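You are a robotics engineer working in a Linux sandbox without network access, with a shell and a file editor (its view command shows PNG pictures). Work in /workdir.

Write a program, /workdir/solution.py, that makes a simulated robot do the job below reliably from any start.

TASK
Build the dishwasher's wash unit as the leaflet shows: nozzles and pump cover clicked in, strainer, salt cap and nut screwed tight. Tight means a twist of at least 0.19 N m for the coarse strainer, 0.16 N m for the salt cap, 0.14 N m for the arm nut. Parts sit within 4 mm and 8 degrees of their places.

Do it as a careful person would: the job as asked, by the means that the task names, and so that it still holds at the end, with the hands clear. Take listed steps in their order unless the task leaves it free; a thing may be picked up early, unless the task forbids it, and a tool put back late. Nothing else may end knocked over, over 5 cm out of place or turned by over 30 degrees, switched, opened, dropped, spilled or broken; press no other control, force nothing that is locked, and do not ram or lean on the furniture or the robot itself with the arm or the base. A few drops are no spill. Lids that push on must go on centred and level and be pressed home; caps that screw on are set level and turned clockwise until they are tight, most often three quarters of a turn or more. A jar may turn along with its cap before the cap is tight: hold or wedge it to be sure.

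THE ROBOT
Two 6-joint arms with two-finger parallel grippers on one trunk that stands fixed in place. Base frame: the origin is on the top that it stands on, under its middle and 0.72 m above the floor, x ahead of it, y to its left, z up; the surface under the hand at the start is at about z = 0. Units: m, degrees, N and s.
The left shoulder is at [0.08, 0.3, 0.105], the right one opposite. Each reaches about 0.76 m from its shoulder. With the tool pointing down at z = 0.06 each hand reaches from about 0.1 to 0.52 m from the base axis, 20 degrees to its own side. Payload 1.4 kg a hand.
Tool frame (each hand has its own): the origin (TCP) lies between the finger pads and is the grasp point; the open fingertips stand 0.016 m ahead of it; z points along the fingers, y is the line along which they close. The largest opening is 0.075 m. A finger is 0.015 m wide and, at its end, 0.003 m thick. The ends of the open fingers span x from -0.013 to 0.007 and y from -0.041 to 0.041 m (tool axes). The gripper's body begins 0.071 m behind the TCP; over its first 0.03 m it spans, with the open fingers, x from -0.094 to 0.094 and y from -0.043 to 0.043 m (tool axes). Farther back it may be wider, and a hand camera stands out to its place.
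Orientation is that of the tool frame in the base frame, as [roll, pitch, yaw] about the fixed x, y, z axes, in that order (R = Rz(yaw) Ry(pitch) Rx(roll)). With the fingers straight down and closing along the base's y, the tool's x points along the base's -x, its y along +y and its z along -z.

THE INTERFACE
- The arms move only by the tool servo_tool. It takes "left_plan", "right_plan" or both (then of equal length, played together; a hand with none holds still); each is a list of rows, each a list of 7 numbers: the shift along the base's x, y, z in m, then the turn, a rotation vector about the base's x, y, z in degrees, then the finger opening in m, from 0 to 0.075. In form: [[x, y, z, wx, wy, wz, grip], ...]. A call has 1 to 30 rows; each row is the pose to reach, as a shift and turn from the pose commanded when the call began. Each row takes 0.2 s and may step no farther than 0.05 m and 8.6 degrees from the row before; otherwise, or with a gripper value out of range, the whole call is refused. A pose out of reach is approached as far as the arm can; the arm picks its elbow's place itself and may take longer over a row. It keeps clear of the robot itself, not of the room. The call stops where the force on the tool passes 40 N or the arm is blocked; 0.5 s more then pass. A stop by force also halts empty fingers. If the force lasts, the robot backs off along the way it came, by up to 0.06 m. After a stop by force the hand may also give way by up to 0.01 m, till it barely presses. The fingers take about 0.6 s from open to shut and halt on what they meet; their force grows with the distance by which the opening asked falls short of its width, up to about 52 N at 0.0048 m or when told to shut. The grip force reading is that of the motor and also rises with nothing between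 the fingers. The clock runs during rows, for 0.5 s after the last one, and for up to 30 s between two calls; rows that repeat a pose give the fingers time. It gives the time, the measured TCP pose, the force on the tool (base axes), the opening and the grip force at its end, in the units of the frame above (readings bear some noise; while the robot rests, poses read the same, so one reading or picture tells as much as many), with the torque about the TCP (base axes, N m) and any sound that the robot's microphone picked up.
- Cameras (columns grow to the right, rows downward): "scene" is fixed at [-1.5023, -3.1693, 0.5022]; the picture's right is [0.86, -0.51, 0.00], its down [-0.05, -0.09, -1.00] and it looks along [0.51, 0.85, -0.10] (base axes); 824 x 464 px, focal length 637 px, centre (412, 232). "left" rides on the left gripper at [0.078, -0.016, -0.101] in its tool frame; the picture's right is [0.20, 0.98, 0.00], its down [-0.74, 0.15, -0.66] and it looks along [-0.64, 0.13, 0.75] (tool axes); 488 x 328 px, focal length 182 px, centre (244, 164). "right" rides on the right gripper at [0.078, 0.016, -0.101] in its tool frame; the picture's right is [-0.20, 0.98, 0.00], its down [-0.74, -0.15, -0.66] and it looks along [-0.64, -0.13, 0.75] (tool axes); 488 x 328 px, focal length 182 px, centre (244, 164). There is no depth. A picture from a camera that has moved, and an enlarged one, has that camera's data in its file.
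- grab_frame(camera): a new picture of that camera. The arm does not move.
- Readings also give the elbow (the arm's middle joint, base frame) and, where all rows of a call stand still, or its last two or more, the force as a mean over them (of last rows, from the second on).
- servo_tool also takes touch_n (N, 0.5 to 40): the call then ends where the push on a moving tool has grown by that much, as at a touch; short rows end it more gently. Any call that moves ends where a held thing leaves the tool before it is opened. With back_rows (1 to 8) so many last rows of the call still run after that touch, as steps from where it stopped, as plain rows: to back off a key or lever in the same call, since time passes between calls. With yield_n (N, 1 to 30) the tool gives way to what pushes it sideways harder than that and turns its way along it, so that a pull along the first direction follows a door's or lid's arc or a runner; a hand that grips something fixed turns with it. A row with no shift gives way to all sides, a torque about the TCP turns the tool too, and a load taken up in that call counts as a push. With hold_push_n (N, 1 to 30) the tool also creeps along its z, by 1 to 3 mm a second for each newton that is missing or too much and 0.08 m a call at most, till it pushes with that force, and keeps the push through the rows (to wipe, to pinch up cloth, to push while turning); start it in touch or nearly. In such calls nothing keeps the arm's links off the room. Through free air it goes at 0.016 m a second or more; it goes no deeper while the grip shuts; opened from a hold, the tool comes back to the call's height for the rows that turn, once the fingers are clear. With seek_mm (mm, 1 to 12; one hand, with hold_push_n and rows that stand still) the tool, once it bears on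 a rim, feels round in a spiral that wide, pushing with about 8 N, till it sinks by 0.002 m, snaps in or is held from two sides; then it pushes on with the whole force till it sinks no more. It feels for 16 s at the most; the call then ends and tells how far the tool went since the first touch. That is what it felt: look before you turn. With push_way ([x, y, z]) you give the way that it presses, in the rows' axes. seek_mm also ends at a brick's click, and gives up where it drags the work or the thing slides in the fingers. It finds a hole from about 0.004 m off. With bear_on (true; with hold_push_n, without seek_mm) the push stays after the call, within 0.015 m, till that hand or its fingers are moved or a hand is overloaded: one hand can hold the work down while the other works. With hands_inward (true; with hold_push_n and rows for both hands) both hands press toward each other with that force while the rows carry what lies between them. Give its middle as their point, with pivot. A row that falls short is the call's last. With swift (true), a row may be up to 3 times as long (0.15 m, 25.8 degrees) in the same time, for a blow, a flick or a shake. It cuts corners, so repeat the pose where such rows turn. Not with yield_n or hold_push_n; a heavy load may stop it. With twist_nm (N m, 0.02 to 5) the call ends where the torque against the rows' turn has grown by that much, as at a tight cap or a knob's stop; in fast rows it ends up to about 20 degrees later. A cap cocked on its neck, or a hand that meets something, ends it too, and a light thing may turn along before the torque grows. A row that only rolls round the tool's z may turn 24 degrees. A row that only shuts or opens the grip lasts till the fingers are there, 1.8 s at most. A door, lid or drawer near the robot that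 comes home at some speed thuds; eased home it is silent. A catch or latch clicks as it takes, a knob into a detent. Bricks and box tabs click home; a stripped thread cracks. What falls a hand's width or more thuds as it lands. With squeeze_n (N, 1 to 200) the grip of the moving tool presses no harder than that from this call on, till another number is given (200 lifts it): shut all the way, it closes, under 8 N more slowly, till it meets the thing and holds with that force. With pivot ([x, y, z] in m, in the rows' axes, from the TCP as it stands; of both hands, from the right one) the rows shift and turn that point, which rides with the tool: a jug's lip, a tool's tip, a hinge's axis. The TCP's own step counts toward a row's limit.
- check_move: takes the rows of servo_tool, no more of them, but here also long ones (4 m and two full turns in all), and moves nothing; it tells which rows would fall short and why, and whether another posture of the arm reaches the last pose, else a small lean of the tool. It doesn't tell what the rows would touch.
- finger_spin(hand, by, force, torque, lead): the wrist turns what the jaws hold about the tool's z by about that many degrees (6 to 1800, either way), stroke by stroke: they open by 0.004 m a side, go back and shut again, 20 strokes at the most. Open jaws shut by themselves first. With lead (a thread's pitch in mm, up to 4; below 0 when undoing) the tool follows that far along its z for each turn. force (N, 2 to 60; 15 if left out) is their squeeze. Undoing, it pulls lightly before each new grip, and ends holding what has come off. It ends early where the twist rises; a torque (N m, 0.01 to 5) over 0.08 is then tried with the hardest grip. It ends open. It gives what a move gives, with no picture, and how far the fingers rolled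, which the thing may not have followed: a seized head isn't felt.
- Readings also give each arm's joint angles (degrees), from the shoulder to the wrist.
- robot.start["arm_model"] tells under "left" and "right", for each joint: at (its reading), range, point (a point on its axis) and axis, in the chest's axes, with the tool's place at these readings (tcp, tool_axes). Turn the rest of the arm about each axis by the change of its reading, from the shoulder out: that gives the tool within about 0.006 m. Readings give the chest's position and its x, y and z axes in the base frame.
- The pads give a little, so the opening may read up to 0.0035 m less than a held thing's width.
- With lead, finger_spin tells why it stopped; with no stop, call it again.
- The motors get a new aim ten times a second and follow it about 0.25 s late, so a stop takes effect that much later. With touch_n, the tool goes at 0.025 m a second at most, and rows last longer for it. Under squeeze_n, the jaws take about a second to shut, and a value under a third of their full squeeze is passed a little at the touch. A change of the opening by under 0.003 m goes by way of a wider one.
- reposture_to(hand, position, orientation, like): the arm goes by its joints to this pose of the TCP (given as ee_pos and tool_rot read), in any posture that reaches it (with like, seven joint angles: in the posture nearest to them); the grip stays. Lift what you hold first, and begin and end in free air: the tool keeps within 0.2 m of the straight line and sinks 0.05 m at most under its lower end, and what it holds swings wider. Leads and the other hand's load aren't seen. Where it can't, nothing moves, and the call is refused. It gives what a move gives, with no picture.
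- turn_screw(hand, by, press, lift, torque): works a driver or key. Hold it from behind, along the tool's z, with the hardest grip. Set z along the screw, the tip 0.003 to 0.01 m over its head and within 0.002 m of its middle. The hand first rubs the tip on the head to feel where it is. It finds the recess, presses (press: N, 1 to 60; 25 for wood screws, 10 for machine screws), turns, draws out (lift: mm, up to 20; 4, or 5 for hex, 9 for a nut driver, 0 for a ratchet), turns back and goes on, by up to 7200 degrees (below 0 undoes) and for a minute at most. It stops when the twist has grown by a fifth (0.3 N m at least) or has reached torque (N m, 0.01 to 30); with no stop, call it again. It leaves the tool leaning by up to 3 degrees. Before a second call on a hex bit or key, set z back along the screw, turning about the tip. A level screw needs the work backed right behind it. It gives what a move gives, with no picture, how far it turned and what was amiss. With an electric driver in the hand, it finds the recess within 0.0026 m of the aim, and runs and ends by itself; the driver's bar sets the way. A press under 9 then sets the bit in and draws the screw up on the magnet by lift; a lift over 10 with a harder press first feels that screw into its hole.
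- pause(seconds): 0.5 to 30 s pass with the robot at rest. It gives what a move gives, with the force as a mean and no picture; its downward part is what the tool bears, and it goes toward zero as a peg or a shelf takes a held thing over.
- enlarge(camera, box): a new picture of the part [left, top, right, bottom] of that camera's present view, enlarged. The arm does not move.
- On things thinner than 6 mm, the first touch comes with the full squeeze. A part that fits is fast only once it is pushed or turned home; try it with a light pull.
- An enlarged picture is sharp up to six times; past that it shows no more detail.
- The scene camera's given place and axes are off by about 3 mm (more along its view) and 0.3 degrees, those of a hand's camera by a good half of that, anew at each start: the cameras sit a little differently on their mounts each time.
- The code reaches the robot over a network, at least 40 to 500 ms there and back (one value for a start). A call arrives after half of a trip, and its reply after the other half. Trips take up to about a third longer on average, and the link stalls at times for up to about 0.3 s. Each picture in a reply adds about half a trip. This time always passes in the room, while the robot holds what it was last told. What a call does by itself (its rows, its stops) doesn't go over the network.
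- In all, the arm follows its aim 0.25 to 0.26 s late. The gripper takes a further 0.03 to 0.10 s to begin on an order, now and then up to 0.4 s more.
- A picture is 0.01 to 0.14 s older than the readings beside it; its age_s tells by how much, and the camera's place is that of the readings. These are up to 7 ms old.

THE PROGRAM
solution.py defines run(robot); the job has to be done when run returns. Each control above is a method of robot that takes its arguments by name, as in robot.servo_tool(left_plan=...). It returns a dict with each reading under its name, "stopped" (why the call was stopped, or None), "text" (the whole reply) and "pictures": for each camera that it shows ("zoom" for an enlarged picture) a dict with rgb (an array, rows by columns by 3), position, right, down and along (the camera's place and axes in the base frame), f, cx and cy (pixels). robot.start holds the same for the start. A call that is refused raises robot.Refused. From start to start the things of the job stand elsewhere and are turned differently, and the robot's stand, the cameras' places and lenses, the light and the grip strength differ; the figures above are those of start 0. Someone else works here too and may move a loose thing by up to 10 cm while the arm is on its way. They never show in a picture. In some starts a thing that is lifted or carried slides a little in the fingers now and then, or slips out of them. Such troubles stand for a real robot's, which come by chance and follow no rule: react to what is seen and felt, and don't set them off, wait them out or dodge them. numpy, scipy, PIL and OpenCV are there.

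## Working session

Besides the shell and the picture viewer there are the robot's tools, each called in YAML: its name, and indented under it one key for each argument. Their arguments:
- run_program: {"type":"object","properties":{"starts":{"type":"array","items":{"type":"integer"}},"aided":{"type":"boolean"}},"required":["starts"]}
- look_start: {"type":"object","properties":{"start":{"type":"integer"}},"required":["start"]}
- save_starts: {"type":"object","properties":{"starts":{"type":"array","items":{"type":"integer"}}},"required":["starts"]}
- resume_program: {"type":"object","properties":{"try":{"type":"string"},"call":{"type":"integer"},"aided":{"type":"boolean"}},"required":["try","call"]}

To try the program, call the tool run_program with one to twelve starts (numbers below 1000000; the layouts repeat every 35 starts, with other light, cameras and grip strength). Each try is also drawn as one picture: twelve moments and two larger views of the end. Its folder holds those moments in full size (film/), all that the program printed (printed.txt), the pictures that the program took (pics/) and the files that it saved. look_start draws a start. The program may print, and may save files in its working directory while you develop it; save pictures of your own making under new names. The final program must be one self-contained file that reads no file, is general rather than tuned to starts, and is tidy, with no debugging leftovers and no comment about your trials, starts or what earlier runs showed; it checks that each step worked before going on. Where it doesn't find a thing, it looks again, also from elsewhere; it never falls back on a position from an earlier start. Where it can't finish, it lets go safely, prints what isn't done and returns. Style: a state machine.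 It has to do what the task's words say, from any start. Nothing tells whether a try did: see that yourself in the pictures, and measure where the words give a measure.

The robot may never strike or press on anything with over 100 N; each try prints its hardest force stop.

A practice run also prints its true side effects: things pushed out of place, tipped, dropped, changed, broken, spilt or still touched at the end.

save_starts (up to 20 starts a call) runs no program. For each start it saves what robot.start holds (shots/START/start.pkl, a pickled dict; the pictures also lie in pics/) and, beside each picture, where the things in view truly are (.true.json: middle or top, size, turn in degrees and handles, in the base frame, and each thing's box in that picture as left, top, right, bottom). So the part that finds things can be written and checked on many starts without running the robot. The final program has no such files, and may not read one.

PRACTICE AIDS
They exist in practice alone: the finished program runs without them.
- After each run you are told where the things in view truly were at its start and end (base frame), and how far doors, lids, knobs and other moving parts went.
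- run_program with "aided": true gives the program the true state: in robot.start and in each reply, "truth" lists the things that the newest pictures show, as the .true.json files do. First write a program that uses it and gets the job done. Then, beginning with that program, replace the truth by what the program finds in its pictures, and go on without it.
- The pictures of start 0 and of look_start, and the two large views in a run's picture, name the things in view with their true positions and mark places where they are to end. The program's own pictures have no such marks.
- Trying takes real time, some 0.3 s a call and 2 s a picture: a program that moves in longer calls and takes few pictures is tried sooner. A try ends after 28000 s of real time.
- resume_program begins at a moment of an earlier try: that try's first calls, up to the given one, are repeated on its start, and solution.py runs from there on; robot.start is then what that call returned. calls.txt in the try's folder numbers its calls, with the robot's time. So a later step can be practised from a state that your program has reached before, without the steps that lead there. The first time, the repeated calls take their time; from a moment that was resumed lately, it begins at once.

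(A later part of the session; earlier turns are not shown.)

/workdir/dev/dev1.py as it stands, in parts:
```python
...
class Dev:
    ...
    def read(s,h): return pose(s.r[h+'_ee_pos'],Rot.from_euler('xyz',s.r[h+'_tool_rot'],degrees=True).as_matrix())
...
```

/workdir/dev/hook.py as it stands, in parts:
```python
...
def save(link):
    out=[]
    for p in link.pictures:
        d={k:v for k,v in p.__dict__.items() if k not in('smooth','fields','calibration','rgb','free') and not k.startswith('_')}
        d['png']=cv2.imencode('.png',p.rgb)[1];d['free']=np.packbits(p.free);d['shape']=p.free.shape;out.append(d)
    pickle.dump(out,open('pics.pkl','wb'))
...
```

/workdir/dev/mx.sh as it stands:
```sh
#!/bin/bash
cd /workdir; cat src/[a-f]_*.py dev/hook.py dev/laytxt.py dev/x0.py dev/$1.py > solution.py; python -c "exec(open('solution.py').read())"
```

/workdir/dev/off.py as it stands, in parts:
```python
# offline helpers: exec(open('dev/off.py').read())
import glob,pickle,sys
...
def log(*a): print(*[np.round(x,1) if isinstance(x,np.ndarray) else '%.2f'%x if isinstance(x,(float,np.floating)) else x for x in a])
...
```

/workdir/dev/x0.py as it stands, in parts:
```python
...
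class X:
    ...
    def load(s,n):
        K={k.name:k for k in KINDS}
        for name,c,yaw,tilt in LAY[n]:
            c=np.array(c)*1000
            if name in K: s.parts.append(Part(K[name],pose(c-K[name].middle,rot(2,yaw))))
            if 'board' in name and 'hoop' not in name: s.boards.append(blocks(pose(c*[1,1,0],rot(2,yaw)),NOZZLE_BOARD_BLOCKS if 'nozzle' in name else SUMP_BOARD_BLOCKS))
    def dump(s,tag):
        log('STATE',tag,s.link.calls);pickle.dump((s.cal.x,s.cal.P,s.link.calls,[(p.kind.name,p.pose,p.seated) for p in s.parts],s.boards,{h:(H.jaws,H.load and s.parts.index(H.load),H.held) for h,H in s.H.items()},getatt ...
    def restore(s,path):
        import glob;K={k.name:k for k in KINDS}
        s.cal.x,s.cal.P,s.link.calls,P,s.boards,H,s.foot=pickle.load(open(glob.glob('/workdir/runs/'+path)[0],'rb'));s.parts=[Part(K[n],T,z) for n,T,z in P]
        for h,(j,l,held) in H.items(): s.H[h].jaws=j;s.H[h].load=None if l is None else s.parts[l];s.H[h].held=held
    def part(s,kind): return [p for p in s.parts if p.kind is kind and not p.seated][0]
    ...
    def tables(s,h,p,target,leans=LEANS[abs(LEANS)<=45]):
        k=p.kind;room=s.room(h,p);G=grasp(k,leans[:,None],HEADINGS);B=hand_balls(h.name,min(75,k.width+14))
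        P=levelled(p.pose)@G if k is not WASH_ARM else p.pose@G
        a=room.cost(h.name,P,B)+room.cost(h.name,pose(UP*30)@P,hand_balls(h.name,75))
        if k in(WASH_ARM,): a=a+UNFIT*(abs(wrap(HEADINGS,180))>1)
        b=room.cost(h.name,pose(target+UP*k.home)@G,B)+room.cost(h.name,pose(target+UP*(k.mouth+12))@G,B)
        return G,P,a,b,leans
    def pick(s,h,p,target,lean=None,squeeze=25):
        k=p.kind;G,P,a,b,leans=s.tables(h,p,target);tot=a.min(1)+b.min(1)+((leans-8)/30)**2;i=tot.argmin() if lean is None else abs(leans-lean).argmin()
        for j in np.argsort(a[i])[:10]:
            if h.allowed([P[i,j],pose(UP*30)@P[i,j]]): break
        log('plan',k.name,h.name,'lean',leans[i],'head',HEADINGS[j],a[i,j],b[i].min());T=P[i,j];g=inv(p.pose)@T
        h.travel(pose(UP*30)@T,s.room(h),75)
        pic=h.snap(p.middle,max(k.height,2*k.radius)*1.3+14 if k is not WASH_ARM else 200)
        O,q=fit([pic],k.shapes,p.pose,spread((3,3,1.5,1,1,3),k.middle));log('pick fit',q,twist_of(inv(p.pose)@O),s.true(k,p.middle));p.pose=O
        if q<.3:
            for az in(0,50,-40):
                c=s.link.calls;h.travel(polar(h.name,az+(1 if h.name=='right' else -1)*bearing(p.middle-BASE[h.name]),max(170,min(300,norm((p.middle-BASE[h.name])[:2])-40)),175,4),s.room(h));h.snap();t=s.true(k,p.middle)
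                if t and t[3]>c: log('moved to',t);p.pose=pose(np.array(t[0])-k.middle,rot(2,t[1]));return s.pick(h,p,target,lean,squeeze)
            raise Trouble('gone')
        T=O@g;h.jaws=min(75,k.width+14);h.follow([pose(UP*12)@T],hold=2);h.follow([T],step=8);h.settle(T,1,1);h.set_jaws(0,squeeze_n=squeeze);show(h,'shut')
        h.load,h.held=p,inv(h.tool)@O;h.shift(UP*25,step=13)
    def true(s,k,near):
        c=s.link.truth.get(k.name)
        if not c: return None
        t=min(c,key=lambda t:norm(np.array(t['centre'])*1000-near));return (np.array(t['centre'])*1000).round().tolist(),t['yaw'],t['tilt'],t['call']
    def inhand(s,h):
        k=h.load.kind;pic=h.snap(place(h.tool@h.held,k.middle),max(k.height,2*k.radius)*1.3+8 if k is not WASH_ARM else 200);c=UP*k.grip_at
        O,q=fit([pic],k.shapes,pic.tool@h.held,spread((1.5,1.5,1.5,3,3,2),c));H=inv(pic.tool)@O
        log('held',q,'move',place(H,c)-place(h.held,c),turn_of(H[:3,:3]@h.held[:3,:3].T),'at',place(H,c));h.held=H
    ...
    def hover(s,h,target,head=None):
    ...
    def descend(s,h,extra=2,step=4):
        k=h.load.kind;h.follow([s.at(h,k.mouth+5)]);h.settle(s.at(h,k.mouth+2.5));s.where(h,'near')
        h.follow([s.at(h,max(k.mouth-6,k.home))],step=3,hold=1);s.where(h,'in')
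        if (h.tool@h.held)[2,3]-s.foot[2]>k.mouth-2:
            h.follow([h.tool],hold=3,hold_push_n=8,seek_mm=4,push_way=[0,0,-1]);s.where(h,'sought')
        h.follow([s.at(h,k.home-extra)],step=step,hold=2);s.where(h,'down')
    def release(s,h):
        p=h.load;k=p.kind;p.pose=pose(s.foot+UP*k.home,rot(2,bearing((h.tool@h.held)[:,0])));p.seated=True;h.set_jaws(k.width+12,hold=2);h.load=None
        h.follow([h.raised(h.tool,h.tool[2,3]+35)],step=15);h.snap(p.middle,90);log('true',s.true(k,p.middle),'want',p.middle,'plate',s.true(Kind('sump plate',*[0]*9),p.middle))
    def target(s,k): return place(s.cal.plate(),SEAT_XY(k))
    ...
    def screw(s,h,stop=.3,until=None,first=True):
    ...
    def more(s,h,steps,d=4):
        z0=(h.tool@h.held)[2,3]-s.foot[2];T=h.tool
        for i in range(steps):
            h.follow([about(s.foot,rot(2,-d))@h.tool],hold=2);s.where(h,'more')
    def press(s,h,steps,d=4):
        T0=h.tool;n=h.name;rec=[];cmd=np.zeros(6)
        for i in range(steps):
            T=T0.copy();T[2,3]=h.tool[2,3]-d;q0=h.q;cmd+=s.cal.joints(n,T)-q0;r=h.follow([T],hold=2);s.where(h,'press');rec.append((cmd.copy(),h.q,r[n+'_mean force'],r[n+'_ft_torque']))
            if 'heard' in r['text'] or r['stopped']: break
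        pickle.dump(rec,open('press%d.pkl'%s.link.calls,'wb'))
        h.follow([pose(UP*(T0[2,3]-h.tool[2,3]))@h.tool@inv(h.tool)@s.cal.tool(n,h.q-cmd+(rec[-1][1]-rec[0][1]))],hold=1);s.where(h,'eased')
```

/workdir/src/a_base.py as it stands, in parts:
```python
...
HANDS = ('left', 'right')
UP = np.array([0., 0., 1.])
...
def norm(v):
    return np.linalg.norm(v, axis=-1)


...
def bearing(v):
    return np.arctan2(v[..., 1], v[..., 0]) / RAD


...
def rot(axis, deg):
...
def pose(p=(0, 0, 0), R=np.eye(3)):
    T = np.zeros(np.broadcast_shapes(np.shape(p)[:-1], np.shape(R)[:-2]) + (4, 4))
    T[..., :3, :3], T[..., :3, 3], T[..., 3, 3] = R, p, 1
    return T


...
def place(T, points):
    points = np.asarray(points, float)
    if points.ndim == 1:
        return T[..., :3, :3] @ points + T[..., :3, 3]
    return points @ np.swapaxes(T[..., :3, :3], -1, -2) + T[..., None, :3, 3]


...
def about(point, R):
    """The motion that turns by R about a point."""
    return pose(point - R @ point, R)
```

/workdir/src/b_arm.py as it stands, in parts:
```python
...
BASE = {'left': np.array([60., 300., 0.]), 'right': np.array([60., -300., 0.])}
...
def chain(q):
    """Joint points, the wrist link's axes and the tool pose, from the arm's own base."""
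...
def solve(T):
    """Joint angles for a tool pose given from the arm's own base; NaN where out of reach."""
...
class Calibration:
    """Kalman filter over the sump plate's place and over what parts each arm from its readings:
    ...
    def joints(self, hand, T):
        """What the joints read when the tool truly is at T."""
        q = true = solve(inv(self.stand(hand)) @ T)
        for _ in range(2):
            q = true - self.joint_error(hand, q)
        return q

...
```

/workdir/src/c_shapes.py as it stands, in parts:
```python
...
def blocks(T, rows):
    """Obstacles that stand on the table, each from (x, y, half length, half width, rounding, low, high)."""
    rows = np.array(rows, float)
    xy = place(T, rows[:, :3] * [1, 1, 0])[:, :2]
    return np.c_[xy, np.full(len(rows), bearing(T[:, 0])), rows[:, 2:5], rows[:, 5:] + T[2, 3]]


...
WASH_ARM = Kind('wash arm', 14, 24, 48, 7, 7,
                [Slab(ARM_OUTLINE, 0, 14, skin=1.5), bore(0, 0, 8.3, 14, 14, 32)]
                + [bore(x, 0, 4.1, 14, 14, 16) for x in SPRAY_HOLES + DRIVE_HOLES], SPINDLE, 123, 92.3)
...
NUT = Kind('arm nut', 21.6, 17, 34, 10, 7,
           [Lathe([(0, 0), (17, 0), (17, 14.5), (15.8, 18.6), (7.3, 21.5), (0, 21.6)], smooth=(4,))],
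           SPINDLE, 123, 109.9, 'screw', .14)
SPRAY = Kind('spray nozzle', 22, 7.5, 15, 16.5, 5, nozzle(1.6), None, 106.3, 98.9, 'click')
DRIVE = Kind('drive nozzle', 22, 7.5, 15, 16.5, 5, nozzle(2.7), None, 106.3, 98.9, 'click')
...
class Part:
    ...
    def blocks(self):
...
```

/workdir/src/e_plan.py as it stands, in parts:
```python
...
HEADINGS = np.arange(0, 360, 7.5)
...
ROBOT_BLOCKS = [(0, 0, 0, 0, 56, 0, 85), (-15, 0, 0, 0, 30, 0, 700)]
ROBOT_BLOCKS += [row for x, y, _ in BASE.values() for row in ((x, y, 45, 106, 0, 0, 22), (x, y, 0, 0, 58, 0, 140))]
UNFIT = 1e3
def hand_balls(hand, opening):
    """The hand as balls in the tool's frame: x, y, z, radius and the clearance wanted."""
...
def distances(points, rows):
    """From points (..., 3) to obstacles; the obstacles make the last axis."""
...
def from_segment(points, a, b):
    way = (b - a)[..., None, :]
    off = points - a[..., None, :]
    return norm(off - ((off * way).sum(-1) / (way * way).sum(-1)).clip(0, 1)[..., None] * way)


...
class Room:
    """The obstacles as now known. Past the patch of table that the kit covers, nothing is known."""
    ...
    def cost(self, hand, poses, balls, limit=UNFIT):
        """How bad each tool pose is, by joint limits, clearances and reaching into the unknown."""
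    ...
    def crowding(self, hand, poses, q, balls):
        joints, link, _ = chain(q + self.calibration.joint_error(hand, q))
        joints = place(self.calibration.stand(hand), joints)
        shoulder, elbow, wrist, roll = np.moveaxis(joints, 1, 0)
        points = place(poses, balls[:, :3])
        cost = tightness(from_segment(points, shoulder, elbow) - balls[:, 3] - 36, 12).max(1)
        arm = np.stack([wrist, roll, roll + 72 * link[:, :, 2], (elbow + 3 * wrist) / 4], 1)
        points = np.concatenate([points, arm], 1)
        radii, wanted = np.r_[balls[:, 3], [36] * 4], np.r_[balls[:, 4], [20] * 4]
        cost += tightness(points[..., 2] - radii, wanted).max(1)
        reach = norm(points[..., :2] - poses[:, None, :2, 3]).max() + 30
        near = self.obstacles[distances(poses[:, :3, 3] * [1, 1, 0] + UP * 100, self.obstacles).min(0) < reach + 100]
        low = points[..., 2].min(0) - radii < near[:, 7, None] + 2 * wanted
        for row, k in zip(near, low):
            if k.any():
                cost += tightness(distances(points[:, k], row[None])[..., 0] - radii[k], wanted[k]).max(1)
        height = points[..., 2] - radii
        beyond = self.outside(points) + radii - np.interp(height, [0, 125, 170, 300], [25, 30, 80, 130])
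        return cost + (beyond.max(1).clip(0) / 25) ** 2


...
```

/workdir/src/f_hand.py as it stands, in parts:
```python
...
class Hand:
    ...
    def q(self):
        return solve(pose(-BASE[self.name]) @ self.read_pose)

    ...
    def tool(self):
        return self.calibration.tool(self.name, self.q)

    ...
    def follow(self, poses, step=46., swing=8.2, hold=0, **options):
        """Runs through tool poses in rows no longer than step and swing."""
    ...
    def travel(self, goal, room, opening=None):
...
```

```bash
cd /workdir; cat > dev/t.py <<'E'
exec(open('dev/off.py').read())
import re,collections
rec=pickle.load(open('runs/027_start11/rec.pkl','rb'))
print(collections.Counter(re.sub(r'[0-9.]+ m and [0-9.]+','',t) for T,t in rec))
T=np.array([r[0] for r in rec]);bad=np.array(['no clear' in r[1] and 'body' in r[1] for r in rec]);good=np.array(['every' in r[1] for r in rec])
T=pose(-BASE['right'])@T;q=solve(T);J,link,_=chain(q);B=hand_balls('right',75);P=place(T,B[:,:3])
# into the waist frame
W=np.einsum('nij,nkj->nki',rot(2,-q[:,0]),P);JW=np.einsum('nij,nkj->nki',rot(2,-q[:,0]),J)
up=(from_segment(W,JW[:,0],JW[:,1])-B[:,3]);
def base(r,top):
    s=norm(W[...,:2])-r;hh=W[...,2]-top;return np.hypot(s.clip(0),hh.clip(0))+np.maximum(s,hh).clip(None,0)-B[:,3]
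u=up.min(1);b=base(58,140).min(1);rb=distances(P+BASE['right'],blocks(np.eye(4),[ROBOT_BLOCKS[4],ROBOT_BLOCKS[0],ROBOT_BLOCKS[1]])).min(2);rb=(rb-B[:,3]).min(1)
import matplotlib;matplotlib.use('Agg')
E
python dev/t.py 2>&1 | tail -5; sed -i '$d' dev/t.py; cat >> dev/t.py <<'E'
print('bad, sorted by margin')
m=np.minimum(np.minimum(u-36,b),rb)
for i in np.argsort(-m*bad-1e3*bad)[:25]: j=up[i].argmin();k=base(58,140)[i].argmin();log('u',u[i],B[j,:3],'b',b[i],B[k,:3],W[i,k],'rb',rb[i],q[i].round(),rec[i][1][75:110])
print('good')
for i in np.argsort(m-1e3*good)[:12]: j=up[i].argmin();k=base(58,140)[i].argmin();log('u',u[i],B[j,:3],'b',b[i],B[k,:3],W[i,k],'rb',rb[i],q[i].round())
E
python dev/t.py | tail -40
```

```text
Traceback (most recent call last):
  File "/workdir/dev/t.py", line 13, in <module>
    import matplotlib;matplotlib.use('Agg')
    ^^^^^^^^^^^^^^^^^
ModuleNotFoundError: No module named 'matplotlib'
Counter({'every row is in reach': 339, "right hand would fall short: row 1 (row 1: the arm would meet the robot's body; short by  degrees; no clear posture reaches the last pose from here)": 57, "right hand would fall short: row 1 (row 1: the arm would meet the robot's body; short by  degrees; another posture of the arm reaches the last pose)": 24, 'right hand would fall short: row 1 (row 1: joint 4 at its end (1 is at the shoulder); short by  degrees; another posture of the arm reaches the last pose)': 8, 'right hand would fall short: row 1 (row 1: joint 4 at its end (1 is at the shoulder); short by  degrees; no clear posture reaches the last pose from here)': 3, "right hand would fall short: row 1 (row 1: the arm would meet the robot's body; short by  degrees; no clear posture reaches the last pose from here; it does with the tool turned by [-4.0, 13.0, -7.0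] degrees about the base axes)": 2, "right hand would fall short: row 1 (row 1: the arm would meet the robot's body; short by  degrees; no clear posture reaches the last pose from here; it does with the tool turned by [-5.0, 13.0, -5.0] degrees about the base axes)": 2, "right hand would fall short: row 1 (row 1: the arm would meet the robot's body; short by  degrees; no clear posture reaches the last pose from here; it does with the tool turned by [-15.0, -3.0, 0.0] degrees about the base axes)": 2, "right hand would fall short: row 1 (row 1: the arm would meet the robot's body; short by  degrees; no clear posture reaches the last pose from here; it does with the tool turned by [11.0, -10.0, 1.0] degrees about the base axes)": 1, "right hand would fall short: row 1 (row 1: the arm would meet the robot's body; short by  degrees; no clear posture reaches the last pose from here; it does with the tool turned by [-13.0, 2.0, 7.0] degrees about the base axes)": 1, "right hand would fall short: row 1 (row 1: the arm would meet the robot's body; short by  degrees; no clear posture reaches the last pose from here; it does with the tool turned by [2.0, 14.0, -6.0] degrees about the base axes)": 1, "right hand would fall short: row 1 (row 1: the arm would meet the robot's body; short by  degrees; no clear posture reaches the last pose from here; it does with the tool turned by [-14.0, -6.0, 3.0] degrees about the base axes)": 1, "right hand would fall short: row 1 (row 1: the arm would meet the robot's body; short by  degrees; no clear posture reaches the last pose from here; it does with the tool turned by [-14.0, -5.0, 3.0] degrees about the base axes)": 1, "right hand would fall short: row 1 (row 1: the arm would meet the robot's body; short by  degrees; no clear posture reaches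 the last pose from here; it does with the tool turned by [-9.0, 9.0, -8.0] degrees about the base axes)": 1, "right hand would fall short: row 1 (row 1: the arm would meet the robot's body; short by  degrees; no clear posture reaches the last pose from here; it does with the tool turned by [-11.0, -8.0, 6.0] degrees about the base axes)": 1, "right hand would fall short: row 1 (row 1: the arm would meet the robot's body; short by  degrees; no clear posture reaches the last pose from here; it does with the tool turned by [-9.0, 11.0, -3.0] degrees about the base axes)": 1, "right hand would fall short: row 1 (row 1: the arm would meet the robot's body; short by  degrees; no clear posture reaches the last pose from here; it does with the tool turned by [-8.0, -8.0, 10.0] degrees about the base axes)": 1, "right hand would fall short: row 1 (row 1: the arm would meet the robot's body; short by  degrees; no clear posture reaches the last pose from here; it does with the tool turned by [8.0, 13.0, 2.0] degrees about the base axes)": 1, "right hand would fall short: row 1 (row 1: the arm would meet the robot's body; short by  degrees; no clear posture reaches the last pose from here; it does with the tool turned by [-5.0, 13.0, -4.0] degrees about the base axes)": 1, 'right hand would fall short: row 1 (row 1: joint 6 at its end (1 is at the shoulder); short by  degrees; another posture of the arm reaches the last pose)': 1, "right hand would fall short: row 1 (row 1: the arm would meet the robot's body; short by  degrees; no clear posture reaches the last pose from here; it does with the tool turned by [-4.0, 13.0, 6.0] degrees about the base axes)": 1, "right hand would fall short: row 1 (row 1: the arm would meet the robot's body; short by  degrees; no clear posture reaches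 the last pose from here; it does with the tool turned by [-4.0, 14.0, 0.0] degrees about the base axes)": 1, "right hand would fall short: row 1 (row 1: the arm would meet the robot's body; short by  degrees; no clear posture reaches the last pose from here; it does with the tool turned by [-8.0, 9.0, 9.0] degrees about the base axes)": 1, "right hand would fall short: row 1 (row 1: the arm would meet the robot's body; short by  degrees; no clear posture reaches the last pose from here; it does with the tool turned by [27.0, 11.0, -8.0] degrees about the base axes)": 1, "right hand would fall short: row 1 (row 1: the arm would meet the robot's body; short by  degrees; no clear posture reaches the last pose from here; it does with the tool turned by [-12.0, 9.0, 0.0] degrees about the base axes)": 1, "right hand would fall short: row 1 (row 1: the arm would meet the robot's body; short by  degrees; no clear posture reaches the last pose from here; it does with the tool turned by [-8.0, 13.0, 0.0] degrees about the base axes)": 1, "right hand would fall short: row 1 (row 1: the arm would meet the robot's body; short by  degrees; no clear posture reaches the last pose from here; it does with the tool turned by [0.0, 15.0, -2.0] degrees about the base axes)": 1, "right hand would fall short: row 1 (row 1: the arm would meet the robot's body; short by  degrees; no clear posture reaches the last pose from here; it does with the tool turned by [-12.0, 8.0, -4.0] degrees about the base axes)": 1, "right hand would fall short: row 1 (row 1: the arm would meet the robot's body; short by  degrees; no clear posture reaches the last pose from here; it does with the tool turned by [-8.0, 12.0, -4.0] degrees about the base axes)": 1, "right hand would fall short: row 1 (row 1: the arm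 can't take that pose from this posture; short by  degrees; another posture of the arm reaches the last pose)": 1, "right hand would fall short: row 1 (row 1: the arm would meet the robot's body; short by  degrees; no clear posture reaches the last pose from here; it does with the tool turned by [-1.0, -15.0, -3.0] degrees about the base axes)": 1, "right hand would fall short: row 1 (row 1: the arm would meet the robot's body; short by  degrees; no clear posture reaches the last pose from here; it does with the tool turned by [-15.0, 2.0, -2.0] degrees about the base axes)": 1, "right hand would fall short: row 1 (row 1: the arm would meet the robot's body; short by  degrees; no clear posture reaches the last pose from here; it does with the tool turned by [-2.0, 14.0, -5.0] degrees about the base axes)": 1, "right hand would fall short: row 1 (row 1: the arm would meet the robot's body; short by  degrees; no clear posture reaches the last pose from here; it does with the tool turned by [11.0, -10.0, -3.0] degrees about the base axes)": 1, "right hand would fall short: row 1 (row 1: the arm would meet the robot's body; short by  degrees; no clear posture reaches the last pose from here; it does with the tool turned by [25.0, 13.0, 11.0] degrees about the base axes)": 1, "right hand would fall short: row 1 (row 1: the arm would meet the robot's body; short by  degrees; no clear posture reaches the last pose from here; it does with the tool turned by [3.0, 14.0, 4.0] degrees about the base axes)": 1, "right hand would fall short: row 1 (row 1: the arm would meet the robot's body; short by  degrees; no clear posture reaches the last pose from here; it does with the tool turned by [-27.0, 12.0, 0.0] degrees about the base axes)": 1, "right hand would fall short: row 1 (row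 1: the arm would meet the robot's body; short by  degrees; no clear posture reaches the last pose from here; it does with the tool turned by [7.0, 12.0, 6.0] degrees about the base axes)": 1, "right hand would fall short: row 1 (row 1: the arm would meet the robot's body; short by  degrees; no clear posture reaches the last pose from here; it does with the tool turned by [1.0, 30.0, 5.0] degrees about the base axes)": 1, "right hand would fall short: row 1 (row 1: the arm would meet the robot's body; short by  degrees; no clear posture reaches the last pose from here; it does with the tool turned by [5.0, 14.0, 0.0] degrees about the base axes)": 1, "right hand would fall short: row 1 (row 1: the arm would meet the robot's body; short by  degrees; no clear posture reaches the last pose from here; it does with the tool turned by [-1.0, 13.0, -6.0] degrees about the base axes)": 1, "right hand would fall short: row 1 (row 1: the arm would meet the robot's body; short by  degrees; no clear posture reaches the last pose from here; it does with the tool turned by [22.0, 21.0, -3.0] degrees about the base axes)": 1, "right hand would fall short: row 1 (row 1: the arm would meet the robot's body; short by  degrees; no clear posture reaches the last pose from here; it does with the tool turned by [11.0, 10.0, -1.0] degrees about the base axes)": 1, "right hand would fall short: row 1 (row 1: the arm would meet the robot's body; short by  degrees; no clear posture reaches the last pose from here; it does with the tool turned by [-3.0, 14.0, -5.0] degrees about the base axes)": 1, "right hand would fall short: row 1 (row 1: the arm would meet the robot's body; short by  degrees; no clear posture reaches the last pose from here; it does with the tool turned by [-13.0, 27.0, 1.0] degrees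 about the base axes)": 1, "right hand would fall short: row 1 (row 1: the arm would meet the robot's body; short by  degrees; no clear posture reaches the last pose from here; it does with the tool turned by [8.0, 11.0, 6.0] degrees about the base axes)": 1, "right hand would fall short: row 1 (row 1: the arm would meet the robot's body; short by  degrees; no clear posture reaches the last pose from here; it does with the tool turned by [8.0, 13.0, 1.0] degrees about the base axes)": 1, "right hand would fall short: row 1 (row 1: the arm would meet the robot's body; short by  degrees; no clear posture reaches the last pose from here; it does with the tool turned by [14.0, -3.0, 4.0] degrees about the base axes)": 1, "right hand would fall short: row 1 (row 1: the arm would meet the robot's body; short by  degrees; no clear posture reaches the last pose from here; it does with the tool turned by [-7.0, 13.0, 0.0] degrees about the base axes)": 1, "right hand would fall short: row 1 (row 1: the arm would meet the robot's body; short by  degrees; no clear posture reaches the last pose from here; it does with the tool turned by [30.0, -5.0, 2.0] degrees about the base axes)": 1, "right hand would fall short: row 1 (row 1: the arm would meet the robot's body; short by  degrees; no clear posture reaches the last pose from here; it does with the tool turned by [-11.0, 10.0, 0.0] degrees about the base axes)": 1, "right hand would fall short: row 1 (row 1: the arm would meet the robot's body; short by  degrees; no clear posture reaches the last pose from here; it does with the tool turned by [-13.0, -7.0, 0.0] degrees about the base axes)": 1, "right hand would fall short: row 1 (row 1: the arm would meet the robot's body; short by  degrees; no clear posture reaches the last pose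 from here; it does with the tool turned by [1.0, 27.0, -12.0] degrees about the base axes)": 1, "right hand would fall short: row 1 (row 1: the arm would meet the robot's body; short by  degrees; no clear posture reaches the last pose from here; it does with the tool turned by [15.0, 1.0, 0.0] degrees about the base axes)": 1, "right hand would fall short: row 1 (row 1: the arm would meet the robot's body; short by  degrees; no clear posture reaches the last pose from here; it does with the tool turned by [17.0, -23.0, -9.0] degrees about the base axes)": 1, "right hand would fall short: row 1 (row 1: the arm would meet the robot's body; short by  degrees; no clear posture reaches the last pose from here; it does with the tool turned by [-12.0, 24.0, -14.0] degrees about the base axes)": 1, "right hand would fall short: row 1 (row 1: the arm would meet the robot's body; short by  degrees; no clear posture reaches the last pose from here; it does with the tool turned by [-25.0, -3.0, 16.0] degrees about the base axes)": 1, "right hand would fall short: row 1 (row 1: the arm would meet the robot's body; short by  degrees; no clear posture reaches the last pose from here; it does with the tool turned by [-28.0, 10.0, 0.0] degrees about the base axes)": 1, "right hand would fall short: row 1 (row 1: the arm would meet the robot's body; short by  degrees; no clear posture reaches the last pose from here; it does with the tool turned by [9.0, -10.0, 7.0] degrees about the base axes)": 1, "right hand would fall short: row 1 (row 1: the arm would meet the robot's body; short by  degrees; no clear posture reaches the last pose from here; it does with the tool turned by [-18.0, 22.0, -9.0] degrees about the base axes)": 1, "right hand would fall short: row 1 (row 1: the arm would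 meet the robot's body; short by  degrees; no clear posture reaches the last pose from here; it does with the tool turned by [-11.0, 22.0, 17.0] degrees about the base axes)": 1, "right hand would fall short: row 1 (row 1: the arm would meet the robot's body; short by  degrees; no clear posture reaches the last pose from here; it does with the tool turned by [-27.0, -12.0, -7.0] degrees about the base axes)": 1, "right hand would fall short: row 1 (row 1: the arm would meet the robot's body; short by  degrees; no clear posture reaches the last pose from here; it does with the tool turned by [25.0, 8.0, 15.0] degrees about the base axes)": 1, "right hand would fall short: row 1 (row 1: the arm would meet the robot's body; short by  degrees; no clear posture reaches the last pose from here; it does with the tool turned by [-9.0, 8.0, -9.0] degrees about the base axes)": 1, "right hand would fall short: row 1 (row 1: the arm would meet the robot's body; short by  degrees; no clear posture reaches the last pose from here; it does with the tool turned by [0.0, 30.0, 0.0] degrees about the base axes)": 1, "right hand would fall short: row 1 (row 1: the arm would meet the robot's body; short by  degrees; no clear posture reaches the last pose from here; it does with the tool turned by [-10.0, 7.0, 9.0] degrees about the base axes)": 1, "right hand would fall short: row 1 (row 1: the arm would meet the robot's body; short by  degrees; no clear posture reaches the last pose from here; it does with the tool turned by [1.0, 15.0, -3.0] degrees about the base axes)": 1, "right hand would fall short: row 1 (row 1: the arm would meet the robot's body; short by  degrees; no clear posture reaches the last pose from here; it does with the tool turned by [-10.0, 11.0, -4.0] degrees about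 the base axes)": 1, "right hand would fall short: row 1 (row 1: the arm would meet the robot's body; short by  degrees; no clear posture reaches the last pose from here; it does with the tool turned by [-7.0, 13.0, 1.0] degrees about the base axes)": 1, "right hand would fall short: row 1 (row 1: the arm would meet the robot's body; short by  degrees; no clear posture reaches the last pose from here; it does with the tool turned by [-14.0, 6.0, -3.0] degrees about the base axes)": 1, "right hand would fall short: row 1 (row 1: the arm would meet the robot's body; short by  degrees; no clear posture reaches the last pose from here; it does with the tool turned by [-9.0, 10.0, 5.0] degrees about the base axes)": 1})
bad, sorted by margin
u 60.12 [  7.5 -57.1 -45. ] b 20.31 [  7.5 -60.6 -53. ] [ 77.2  13.2 120.7] rb 32.17 [ 73.  -8. 134.  74.  16.  36.] ody; short by 0.095 m and 13.0 degr
u 72.69 [  7.5 -52.8 -35. ] b 21.55 [  7.5 -40.   16. ] [72.3 33.1 43.3] rb 16.07 [ 37.   3. 132.  73.  15.  25.] ody; short by 0.01 m and 1.0 degree
u 60.97 [-43.2 -60.6 -53. ] b 22.75 [-30.6 -60.6 -53. ] [ 79.5  14.3 104.8] rb 15.91 [-105.  -28.  143.   66.    4.   83.] ody; short by 0.126 m and 79.0 degr
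u 58.46 [  7.5 -60.6 -53. ] b 18.86 [  7.5 -60.6 -53. ] [ 72.4 -25.7 102.2] rb 15.89 [-64. -37. 145.  61. -18.  56.] ody; short by 0.03 m and 15.0 degre
u 54.53 [  7.5 -60.6 -53. ] b 14.80 [  7.5 -60.6 -53. ] [ 68.2  25.5 104.3] rb 17.32 [ 30.  -7. 139.  70.  20.  40.] ody; short by 0.035 m and 4.0 degre
u 62.50 [  85.   16. -109.] b 21.98 [ 7.5 40.  16. ] [ 76.6 -23.1  39.9] rb 14.78 [-63. -10. 136.  69. -10. -31.] ody; short by 0.04 m and 5.0 degree
u 52.91 [  7.5  57.1 -45. ] b 12.42 [  7.5  60.6 -53. ] [ 70.4  -2.1 125.7] rb 28.94 [108. -17. 136.  74.  -9. -38.] ody; short by 0.008 m and 5.0 degre
u 50.56 [ -5.2 -60.6 -53. ] b 11.86 [ -5.2 -60.6 -53. ] [ 68.5 -13.7 109. ] rb 21.69 [108. -29. 141.  75. -31. 104.] ody; short by 0.071 m and 9.0 degre
u 65.16 [  7.5 -60.6 -53. ] b 26.32 [  7.5 -60.6 -53. ] [ 81.7 -21.  103.4] rb 11.72 [ 73. -20. 139.  65.   3.  30.] ody; short by 0.031 m and 5.0 degre
u 53.46 [ -5.2 -60.6 -53. ] b 10.84 [  7.5 -60.6 -53. ] [ 56.1  39.8 107.6] rb 21.38 [-111.  -11.  142.   69.   23.   46.] ody; short by 0.032 m and 22.0 degr
u 50.76 [  7.5 -60.6 -53. ] b 10.74 [  7.5 -60.6 -53. ] [ 64.   25.1 101.8] rb 10.13 [-94. -23. 143.  66.   8.  57.] ody; short by 0.042 m and 26.0 degr
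u 57.68 [ -5.2 -60.6 -53. ] b 16.61 [  7.5 -60.6 -53. ] [ 72.9 -15.8  85.5] rb 9.93 [111. -25. 144.  72. -38. 108.] ody; short by 0.068 m and 11.0 degr
u 51.93 [  7.5  60.6 -53. ] b 9.47 [  7.5  60.6 -53. ] [63.9 21.7 87.7] rb 49.57 [-35. -32. 146.  68.  36. -93.] ody; short by 0.008 m and 4.0 degre
u 69.13 [  7.5 -60.6 -53. ] b 28.80 [  7.5 -60.6 -53. ] [80.  33.8 98.4] rb 7.74 [ 70. -13. 140.  64.  15.  53.] ody; short by 0.087 m and 6.0 degre
u 51.16 [  7.5  60.6 -53. ] b 12.50 [  7.5  60.6 -53. ] [69.9  9.  98.3] rb 7.35 [122. -27. 143.  63.   1. -45.] ody; short by 0.144 m and 78.0 degr
u 61.62 [-68.6 -60.6 -53. ] b 22.49 [-68.6 -60.6 -53. ] [ 77.4 -22.1 101.1] rb 7.22 [-112.  -25.  143.   65.   -9.  109.] ody; short by 0.166 m and 70.0 degr
u 80.59 [  85.   16. -109.] b 38.88 [  7.5 -40.   16. ] [96.5  8.4 35.2] rb 6.86 [ 61.  18. 123.  77.  11.  14.] ody; short by 0.008 m and 2.0 degre
u 47.17 [  85.   16. -109.] b 20.81 [  85.   16. -109.] [ 71.2 -34.6 173.7] rb 6.61 [-74.  -4. 133.  67.  -6. -20.] ody; short by 0.019 m and 4.0 degre
u 43.99 [ -5.2  60.6 -53. ] b 5.43 [  7.5  60.6 -53. ] [ 59.8 -21.3 102.5] rb 11.96 [-70. -33. 144.  67.   6. -75.] ody; short by 0.062 m and 3.0 degre
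u 43.76 [-55.9 -60.6 -53. ] b 5.27 [-55.9 -60.6 -53. ] [ 62.4 -10.7 102.3] rb 42.12 [-38. -33. 145.  68.  -5. 100.] ody; short by 0.008 m and 7.0 degre
u 43.26 [  7.5  60.6 -53. ] b 5.15 [  7.5  60.6 -53. ] [ 62.9   5.2 106.1] rb 24.18 [-119.  -33.  142.   74.   29.  -97.] ody; short by 0.148 m and 20.0 degr
u 44.23 [  85.   16. -109.] b 5.13 [  85.   16. -109.] [ 34.3 -48.8 164.1] rb 22.08 [-74. -28. 140.  65.   2. -30.] ody; short by 0.089 m and 14.0 degr
u 46.20 [ -1. -39. -75.] b 5.10 [ -1. -39. -75.] [ 70.7 -22.1 119.5] rb 28.64 [-15. -45. 149.  62. -22.  55.] ody; short by 0.005 m and 2.0 degre
u 46.65 [  7.5 -41.5   4. ] b 4.27 [  7.5 -40.   16. ] [53.  32.7 91.3] rb 66.59 [  1. -11. 130.  85.  14.  29.] ody; short by 0.007 m and 2.0 degre
u 62.55 [  50.     9.4 -117. ] b 14.02 [  85.   16. -109.] [57.1 70.9 84.5] rb 3.75 [-44. -42. 155.  47. -16.  37.] ody; short by 0.004 m and 1.0 degre
good
u 52.00 [  85.   16. -109.] b 28.87 [ 7.5 40.  16. ] [86.7 -5.2  5.8] rb -15.16 [-65.  18. 129.  68. -10. -14.]
u 56.19 [  7.5 -52.8 -35. ] b -11.01 [  7.5 -40.   16. ] [45.6 11.4 37.6] rb 10.34 [ 18.   3. 137.  73.  11.  16.]
u 51.60 [  85.   16. -109.] b -10.18 [  85.   16. -109.] [  8.1  62.3 147.4] rb 83.14 [ 30. -65. 140.  80. -30.  47.]
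u 49.02 [  85.   16. -109.] b -9.72 [  7.5 -40.   16. ] [48.2 -2.6 17.5] rb -0.12 [-18. -15. 145.  66.   6.  19.]
u 101.70 [  85.   16. -109.] b 59.47 [  85.   16. -109.] [119.3  66.2 125.3] rb -8.14 [ 85.  -6. 134.  49.  -1.  24.]
u 46.99 [  85.   16. -109.] b -6.68 [  85.   16. -109.] [ 50.2  49.3 139.6] rb 83.75 [ -9. -32. 142.  55.  -5.  18.]
u 29.40 [  85.   16. -109.] b 42.98 [  85.   16. -109.] [ 24.   -6.5 202. ] rb 72.39 [ 12. -27. 132.  74.   0. -10.]
u 46.29 [  7.5 -37.5 -15. ] b -6.55 [  7.5 -37.5 -25. ] [ 36.7 -36.  131.6] rb 74.60 [ 29. -58. 137.  81. -11.  28.]
u 42.75 [  7.5 -60.6 -53. ] b -3.48 [  7.5 -60.6 -53. ] [ 48.3 -25.3 124.7] rb 62.34 [ 19. -41. 141.  75. -32.  80.]
u 70.63 [  7.5 -60.6 -53. ] b 24.97 [  7.5 -57.1 -45. ] [79.9 22.4 68.3] rb -2.95 [ 21.   7. 138.  65.  21.  31.]
u 49.77 [  7.5  60.6 -53. ] b -2.82 [  7.5  52.8 -35. ] [ 34.9  36.8 137.2] rb 70.86 [ 26. -49. 136.  82.  28. -68.]
u 43.43 [  85.   16. -109.] b -0.70 [ 7.5 40.  16. ] [ 53.2 -21.3  57.6] rb 32.39 [ -9.   1. 133.  78. -13. -20.]
```

```bash
cd /workdir; python - <<'E'
s=open('src/e_plan.py').read()
s=s.replace("ROBOT_BLOCKS += [row for x, y, _ in BASE.values() for row in ((x, y, 45, 106, 0, 0, 22), (x, y, 0, 0, 58, 0, 140))]",
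"ROBOT_BLOCKS += [(x, y, *row) for x, y, _ in BASE.values()\n                 for row in ((45, 106, 0, 0, 22), (0, 0, 52, 0, 80), (0, 0, 66, 80, 155))]")
s=s.replace("balls[:, 3] - 36, 12)","balls[:, 3] - 44, 14)")
open('src/e_plan.py','w').write(s)
E
cat > dev/x1.py <<'E'
def run(robot):
  d=X(robot)
  try:
    d.restore('026_start11/state_washer.pkl');h=d.H['right']
    k=NUT;d.pick(h,d.part(k),d.target(k),squeeze=200);d.inhand(h);d.hover(h,d.target(k));d.descend(h,extra=-4)
    if (h.tool@h.held)[2,3]>122: return
    d.screw(h,.25);d.more(h,4);h.follow([about(d.foot,rot(2,8))@h.tool]);d.release(h);d.dump('nut')
    A=[p for p in d.parts if p.kind is WASH_ARM][0];log(d.true(WASH_ARM,A.middle),bearing(A.pose[:,0]));A.pose[:3,:3]=rot(2,d.true(WASH_ARM,A.middle)[1])
    for k,x in((SPRAY,48),(DRIVE,162)):
        t=min([place(A.pose,[x*s,0,0])*[1,1,0] for s in(1,-1)],key=lambda t:norm(t-BASE['right']))
        d.pick(h,d.part(k),t,squeeze=200,lean=10);d.inhand(h);d.hover(h,t);d.descend(h,extra=0);d.press(h,12);d.release(h);d.dump('n%d'%x);log(d.true(WASH_ARM,A.middle))
  finally: save(d.link)
E
dev/mx.sh x1
```

```text
(no output)
```

resume_program:
  try: "026_start11"
  call: 293
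  aided: true

```text
start 11: the program crashed; ended at 466 s after 4 calls; force stops 0; side effects: none; picture: runs/028_start11/film.png
truly, at the start (base frame, m): sump plate middle [0.28, -0.041, 0.062], turned -91.0 degrees; check valve middle [0.311, 0.364, 0.023], turned 161.0 degrees; mesh sleeve middle [0.242, 0.323, 0.028], turned 152.0 degrees; arm pillar middle [0.532, 0.266, 0.031], turned 56.0 degrees; bearing ring middle [0.35, -0.29, 0.02], turned -90.0 degrees; wash arm middle [0.445, -0.03, 0.019], turned -90.0 degrees; thrust washer middle [0.35, -0.38, 0.018], turned -90.0 degrees; pump cover middle [0.125, 0.079, 0.017], turned 41.0 degrees; coarse strainer middle [0.433, 0.364, 0.038], turned -177.0 degrees; salt cap middle [0.381, 0.281, 0.019], turned 147.0 degrees; arm nut middle [0.138, -0.386, 0.011], turned 88.0 degrees; drive nozzle middle [0.467, -0.295, 0.011], turned 9.0 degrees; spray nozzle middle [0.321, -0.481, 0.011], turned -30.0 degrees; spray nozzle middle [0.516, -0.341, 0.011], turned -54.0 degrees; sump board middle [0.339, 0.276, 0.012], turned -88.0 degrees; nozzle board middle [0.33, -0.335, 0.01], turned -90.0 degrees
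truly, at the end (base frame, m): sump plate middle [0.28, -0.04, 0.062], turned -91.0 degrees; check valve middle [0.327, -0.116, 0.039], turned 141.0 degrees; mesh sleeve middle [0.241, 0.042, 0.042], turned 140.0 degrees; arm pillar middle [0.279, -0.04, 0.053], turned -15.0 degrees; wash arm middle [0.28, -0.04, 0.099], turned -128.0 degrees; thrust washer middle [0.279, -0.041, 0.108], turned 29.0 degrees; pump cover middle [0.329, 0.034, 0.039], turned 143.0 degrees; coarse strainer middle [0.241, 0.042, 0.054], turned 7.0 degrees; arm nut middle [0.138, -0.386, 0.011], turned 88.0 degrees; spray nozzle middle [0.321, -0.481, 0.011], turned -30.0 degrees; nozzle board middle [0.33, -0.335, 0.01], turned -90.0 degrees; sump board middle [0.339, 0.276, 0.012], turned -88.0 degrees; tall hoop middle [0.25, -0.59, 0.064], turned -90.0 degrees; low hoop middle [0.25, -0.624, 0.048], turned -90.0 degrees; low hoop middle [0.25, -0.658, 0.048], turned -90.0 degrees; tall hoop middle [0.25, -0.692, 0.064], turned -90.0 degrees
296|457 plan arm nut right lean 5.00 head 187.50 29.34 2.03
296|457 travel right cost 16.4 top 162
297|466  # servo_tool stopped in row 22 (right hand): the arm was blocked (arm near the robot's body); the commanded pose is now the measured one 
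Traceback (most recent call last):
  File "solution.py", line 1013, in run
    k=NUT;d.pick(h,d.part(k),d.target(k),squeeze=200);d.inhand(h);d.hover(h,d.target(k));d.descend(h,extra=-4)
          ~~~~~~^^^^^^^^^^^^^^^^^^^^^^^^^^^^^^^^^^^^^
  File "solution.py", line 938, in pick
    h.travel(pose(UP*30)@T,s.room(h),75)
    ~~~~~~~~^^^^^^^^^^^^^^^^^^^^^^^^^^^^
  File "solution.py", line 880, in travel
    raise Trouble(f"the {self.name} hand was stopped: {reply['stopped']}")
<run_path>.Trouble: the right hand was stopped: stopped in row 22 (right hand): the arm was blocked (arm near the robot's body); the commanded pose is now the measured one
```

```bash
cd /workdir; cat > dev/t.py <<'E'
exec(open('dev/off.py').read());exec(open('dev/laytxt.py').read());exec(open('dev/x0.py').read())
class R: start={}
class L:
    pass
d=X.__new__(X);d.link=L();d.cal=Calibration();d.H={h:Hand(h,d.link,d.cal) for h in HANDS};d.restore('026_start11/state_washer.pkl');h=d.H['right']
p=d.part(NUT);G,P,a,b,leans=d.tables(h,p,d.target(NUT))
for i,l in enumerate(leans): j=a[i].argmin();log(l,a[i,j],HEADINGS[j],d.cal.joints('right',P[i,j]).round(),b[i].min())
# classifier for check_move: simple features
rec=pickle.load(open('runs/027_start11/rec.pkl','rb'));T=np.array([r[0] for r in rec]);bad=np.array(['no clear' in r[1] and 'body' in r[1] for r in rec]);good=np.array(['every' in r[1] for r in rec])
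room=Room(Calibration(),blocks(np.eye(4),ROBOT_BLOCKS),np.array([(-1e3,-1e3),(1e3,-1e3),(1e3,1e3),(-1e3,1e3)]));c=room.crowding('right',T,solve(pose(-BASE['right'])@T),hand_balls('right',75))
print(np.sort(c[bad])[:20],np.percentile(c[good],[25,50,75,90]))
E
python dev/t.py
```

```text
-45.00 143.09 202.50 [-59.  29. 121.  78.   8.   9.] 0.38
-37.50 33.82 217.50 [-50.  23. 123.  74.   3.   5.] 0.28
-35.00 23.52 217.50 [-50.  20. 125.  73.   3.   5.] 0.28
-30.00 13.15 225.00 [-46.  16. 127.  71.   1.   2.] 0.31
-25.00 11.15 292.50 [-14.   1. 140.  63. -13. -31.] 0.33
-20.00 8.80 292.50 [-16.  -4. 142.  62. -11. -34.] 0.37
-15.00 9.32 292.50 [-19.  -9. 144.  61.  -9. -37.] 0.45
-10.00 13.03 180.00 [-62. -11. 142.  60.   5.  31.] 0.79
-5.00 6.41 180.00 [-60. -16. 145.  59.   3.  33.] 1.47
0.00 3.49 180.00 [-57. -21. 147.  58.   0.  36.] 2.81
5.00 4.29 180.00 [-53. -27. 149.  57.  -3.  40.] 2.03
10.00 16.82 180.00 [-49. -32. 151.  56.  -7.  43.] 0.47
15.00 23.84 187.50 [-44. -37. 153.  55.  -9.  40.] 0.34
20.00 105.66 187.50 [-39. -42. 155.  56. -14.  45.] 0.26
25.00 117.88 135.00 [-30. -26. 149.  68. -23. 110.] 0.18
30.00 123.56 315.00 [ -67.  -24.  149.   69.   28. -112.] 0.12
35.00 148.53 307.50 [ -74.  -23.  150.   70.   33. -112.] 0.11
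40.00 209.67 300.00 [ -82.  -23.  151.   70.   37. -114.] 0.13
45.00 299.04 292.50 [ -90.  -22.  153.   71.   42. -116.] 0.15
[ 0.    0.    0.05  0.13  0.16  0.16  0.17  0.18  0.32  1.21  3.38  5.59  8.77  8.99  9.8  11.22 12.25 16.54 17.15 20.63] [ 0.    0.    1.72 29.74]
```

```bash
cd /workdir; cat > dev/t.py <<'E'
exec(open('dev/off.py').read())
rec=pickle.load(open('runs/027_start11/rec.pkl','rb'));T=np.array([r[0] for r in rec]);bad=np.array(['no clear' in r[1] and 'body' in r[1] for r in rec]);good=np.array(['every' in r[1] for r in rec])
B=hand_balls('right',75);P=place(T,B[:,:3]);q=solve(pose(-BASE['right'])@T)
W=np.einsum('nij,nkj->nki',rot(2,-q[:,0]),P-BASE['right'])
from scipy.optimize import differential_evolution as de
def bx(P,c,h):
    u=abs(P-c)-h;return norm(u.clip(0))+u.max(-1).clip(None,0)
def cl(x):
    a=(bx(P-BASE['right'],[x[8],0,-50],[x[0],x[1],50+x[2]])-B[:,3]).min(1)
    b=(np.hypot(norm(W[...,[0,2]]-[x[3],x[4]]),(abs(W[...,1]-x[7])-x[5]).clip(0))-B[:,3]).min(1)-x[6]
    c=(np.hypot(norm(W[...,:2]),(W[...,2]-x[9]).clip(0))-B[:,3]).min(1)-x[10]
    return np.minimum(np.minimum(a-x[11],b),c)
def loss(x):
    c=cl(x);return (np.log1p(np.exp((c[bad]/3).clip(-30,3))).sum()+np.log1p(np.exp((-c[good]/3).clip(-30,3))).sum())
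r=de(loss,[(20,80),(60,140),(0,50),(0,60),(60,130),(0,50),(10,80),(-20,20),(-20,20),(20,130),(10,70),(0,25)],seed=1,maxiter=60,popsize=8);x=r.x;c=cl(x);print(x,r.fun,np.sort(c[bad])[::-1][:12],np.sort(c[good])[:12])
E
time python dev/t.py
```

```text
[ 33.22  88.05  36.28  33.86  91.63  14.26  35.01   8.65 -18.   130.    46.1   23.11] 48.30978533938607 [31.7  10.22  7.46  5.64  3.69  2.51  1.93  1.21  0.88  0.55  0.25  0.03] [-8.5  -5.58 -2.09 -1.6  -0.9  -0.45 -0.44 -0.28  0.08  0.88  1.11  1.67]
real	6m37.013s
user	5m6.023s
sys	1m31.258s
```

```bash
cd /workdir; python - <<'E'
s=open('src/e_plan.py').read()
s=s.replace("((45, 106, 0, 0, 22), (0, 0, 52, 0, 80), (0, 0, 66, 80, 155))","((42, 106, 0, 0, 36), (0, 0, 68, 62, 122), (0, 0, 50, 0, 165))")
open('src/e_plan.py','w').write(s)
s=open('dev/x0.py').read()
s=s.replace("room.cost(h.name,pose(UP*30)@P,hand_balls(h.name,75))","room.cost(h.name,pose(UP*30)@P,B)").replace("        for j in np.argsort(a[i])[:10]:","        h.jaws=min(75,k.width+14)\n        for j in np.argsort(a[i])[:10]:").replace("h.travel(pose(UP*30)@T,s.room(h),75)","h.travel(pose(UP*30)@T,s.room(h),h.jaws)")
open('dev/x0.py','w').write(s)
E
dev/mx.sh x1
```

```text
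(no output)
```

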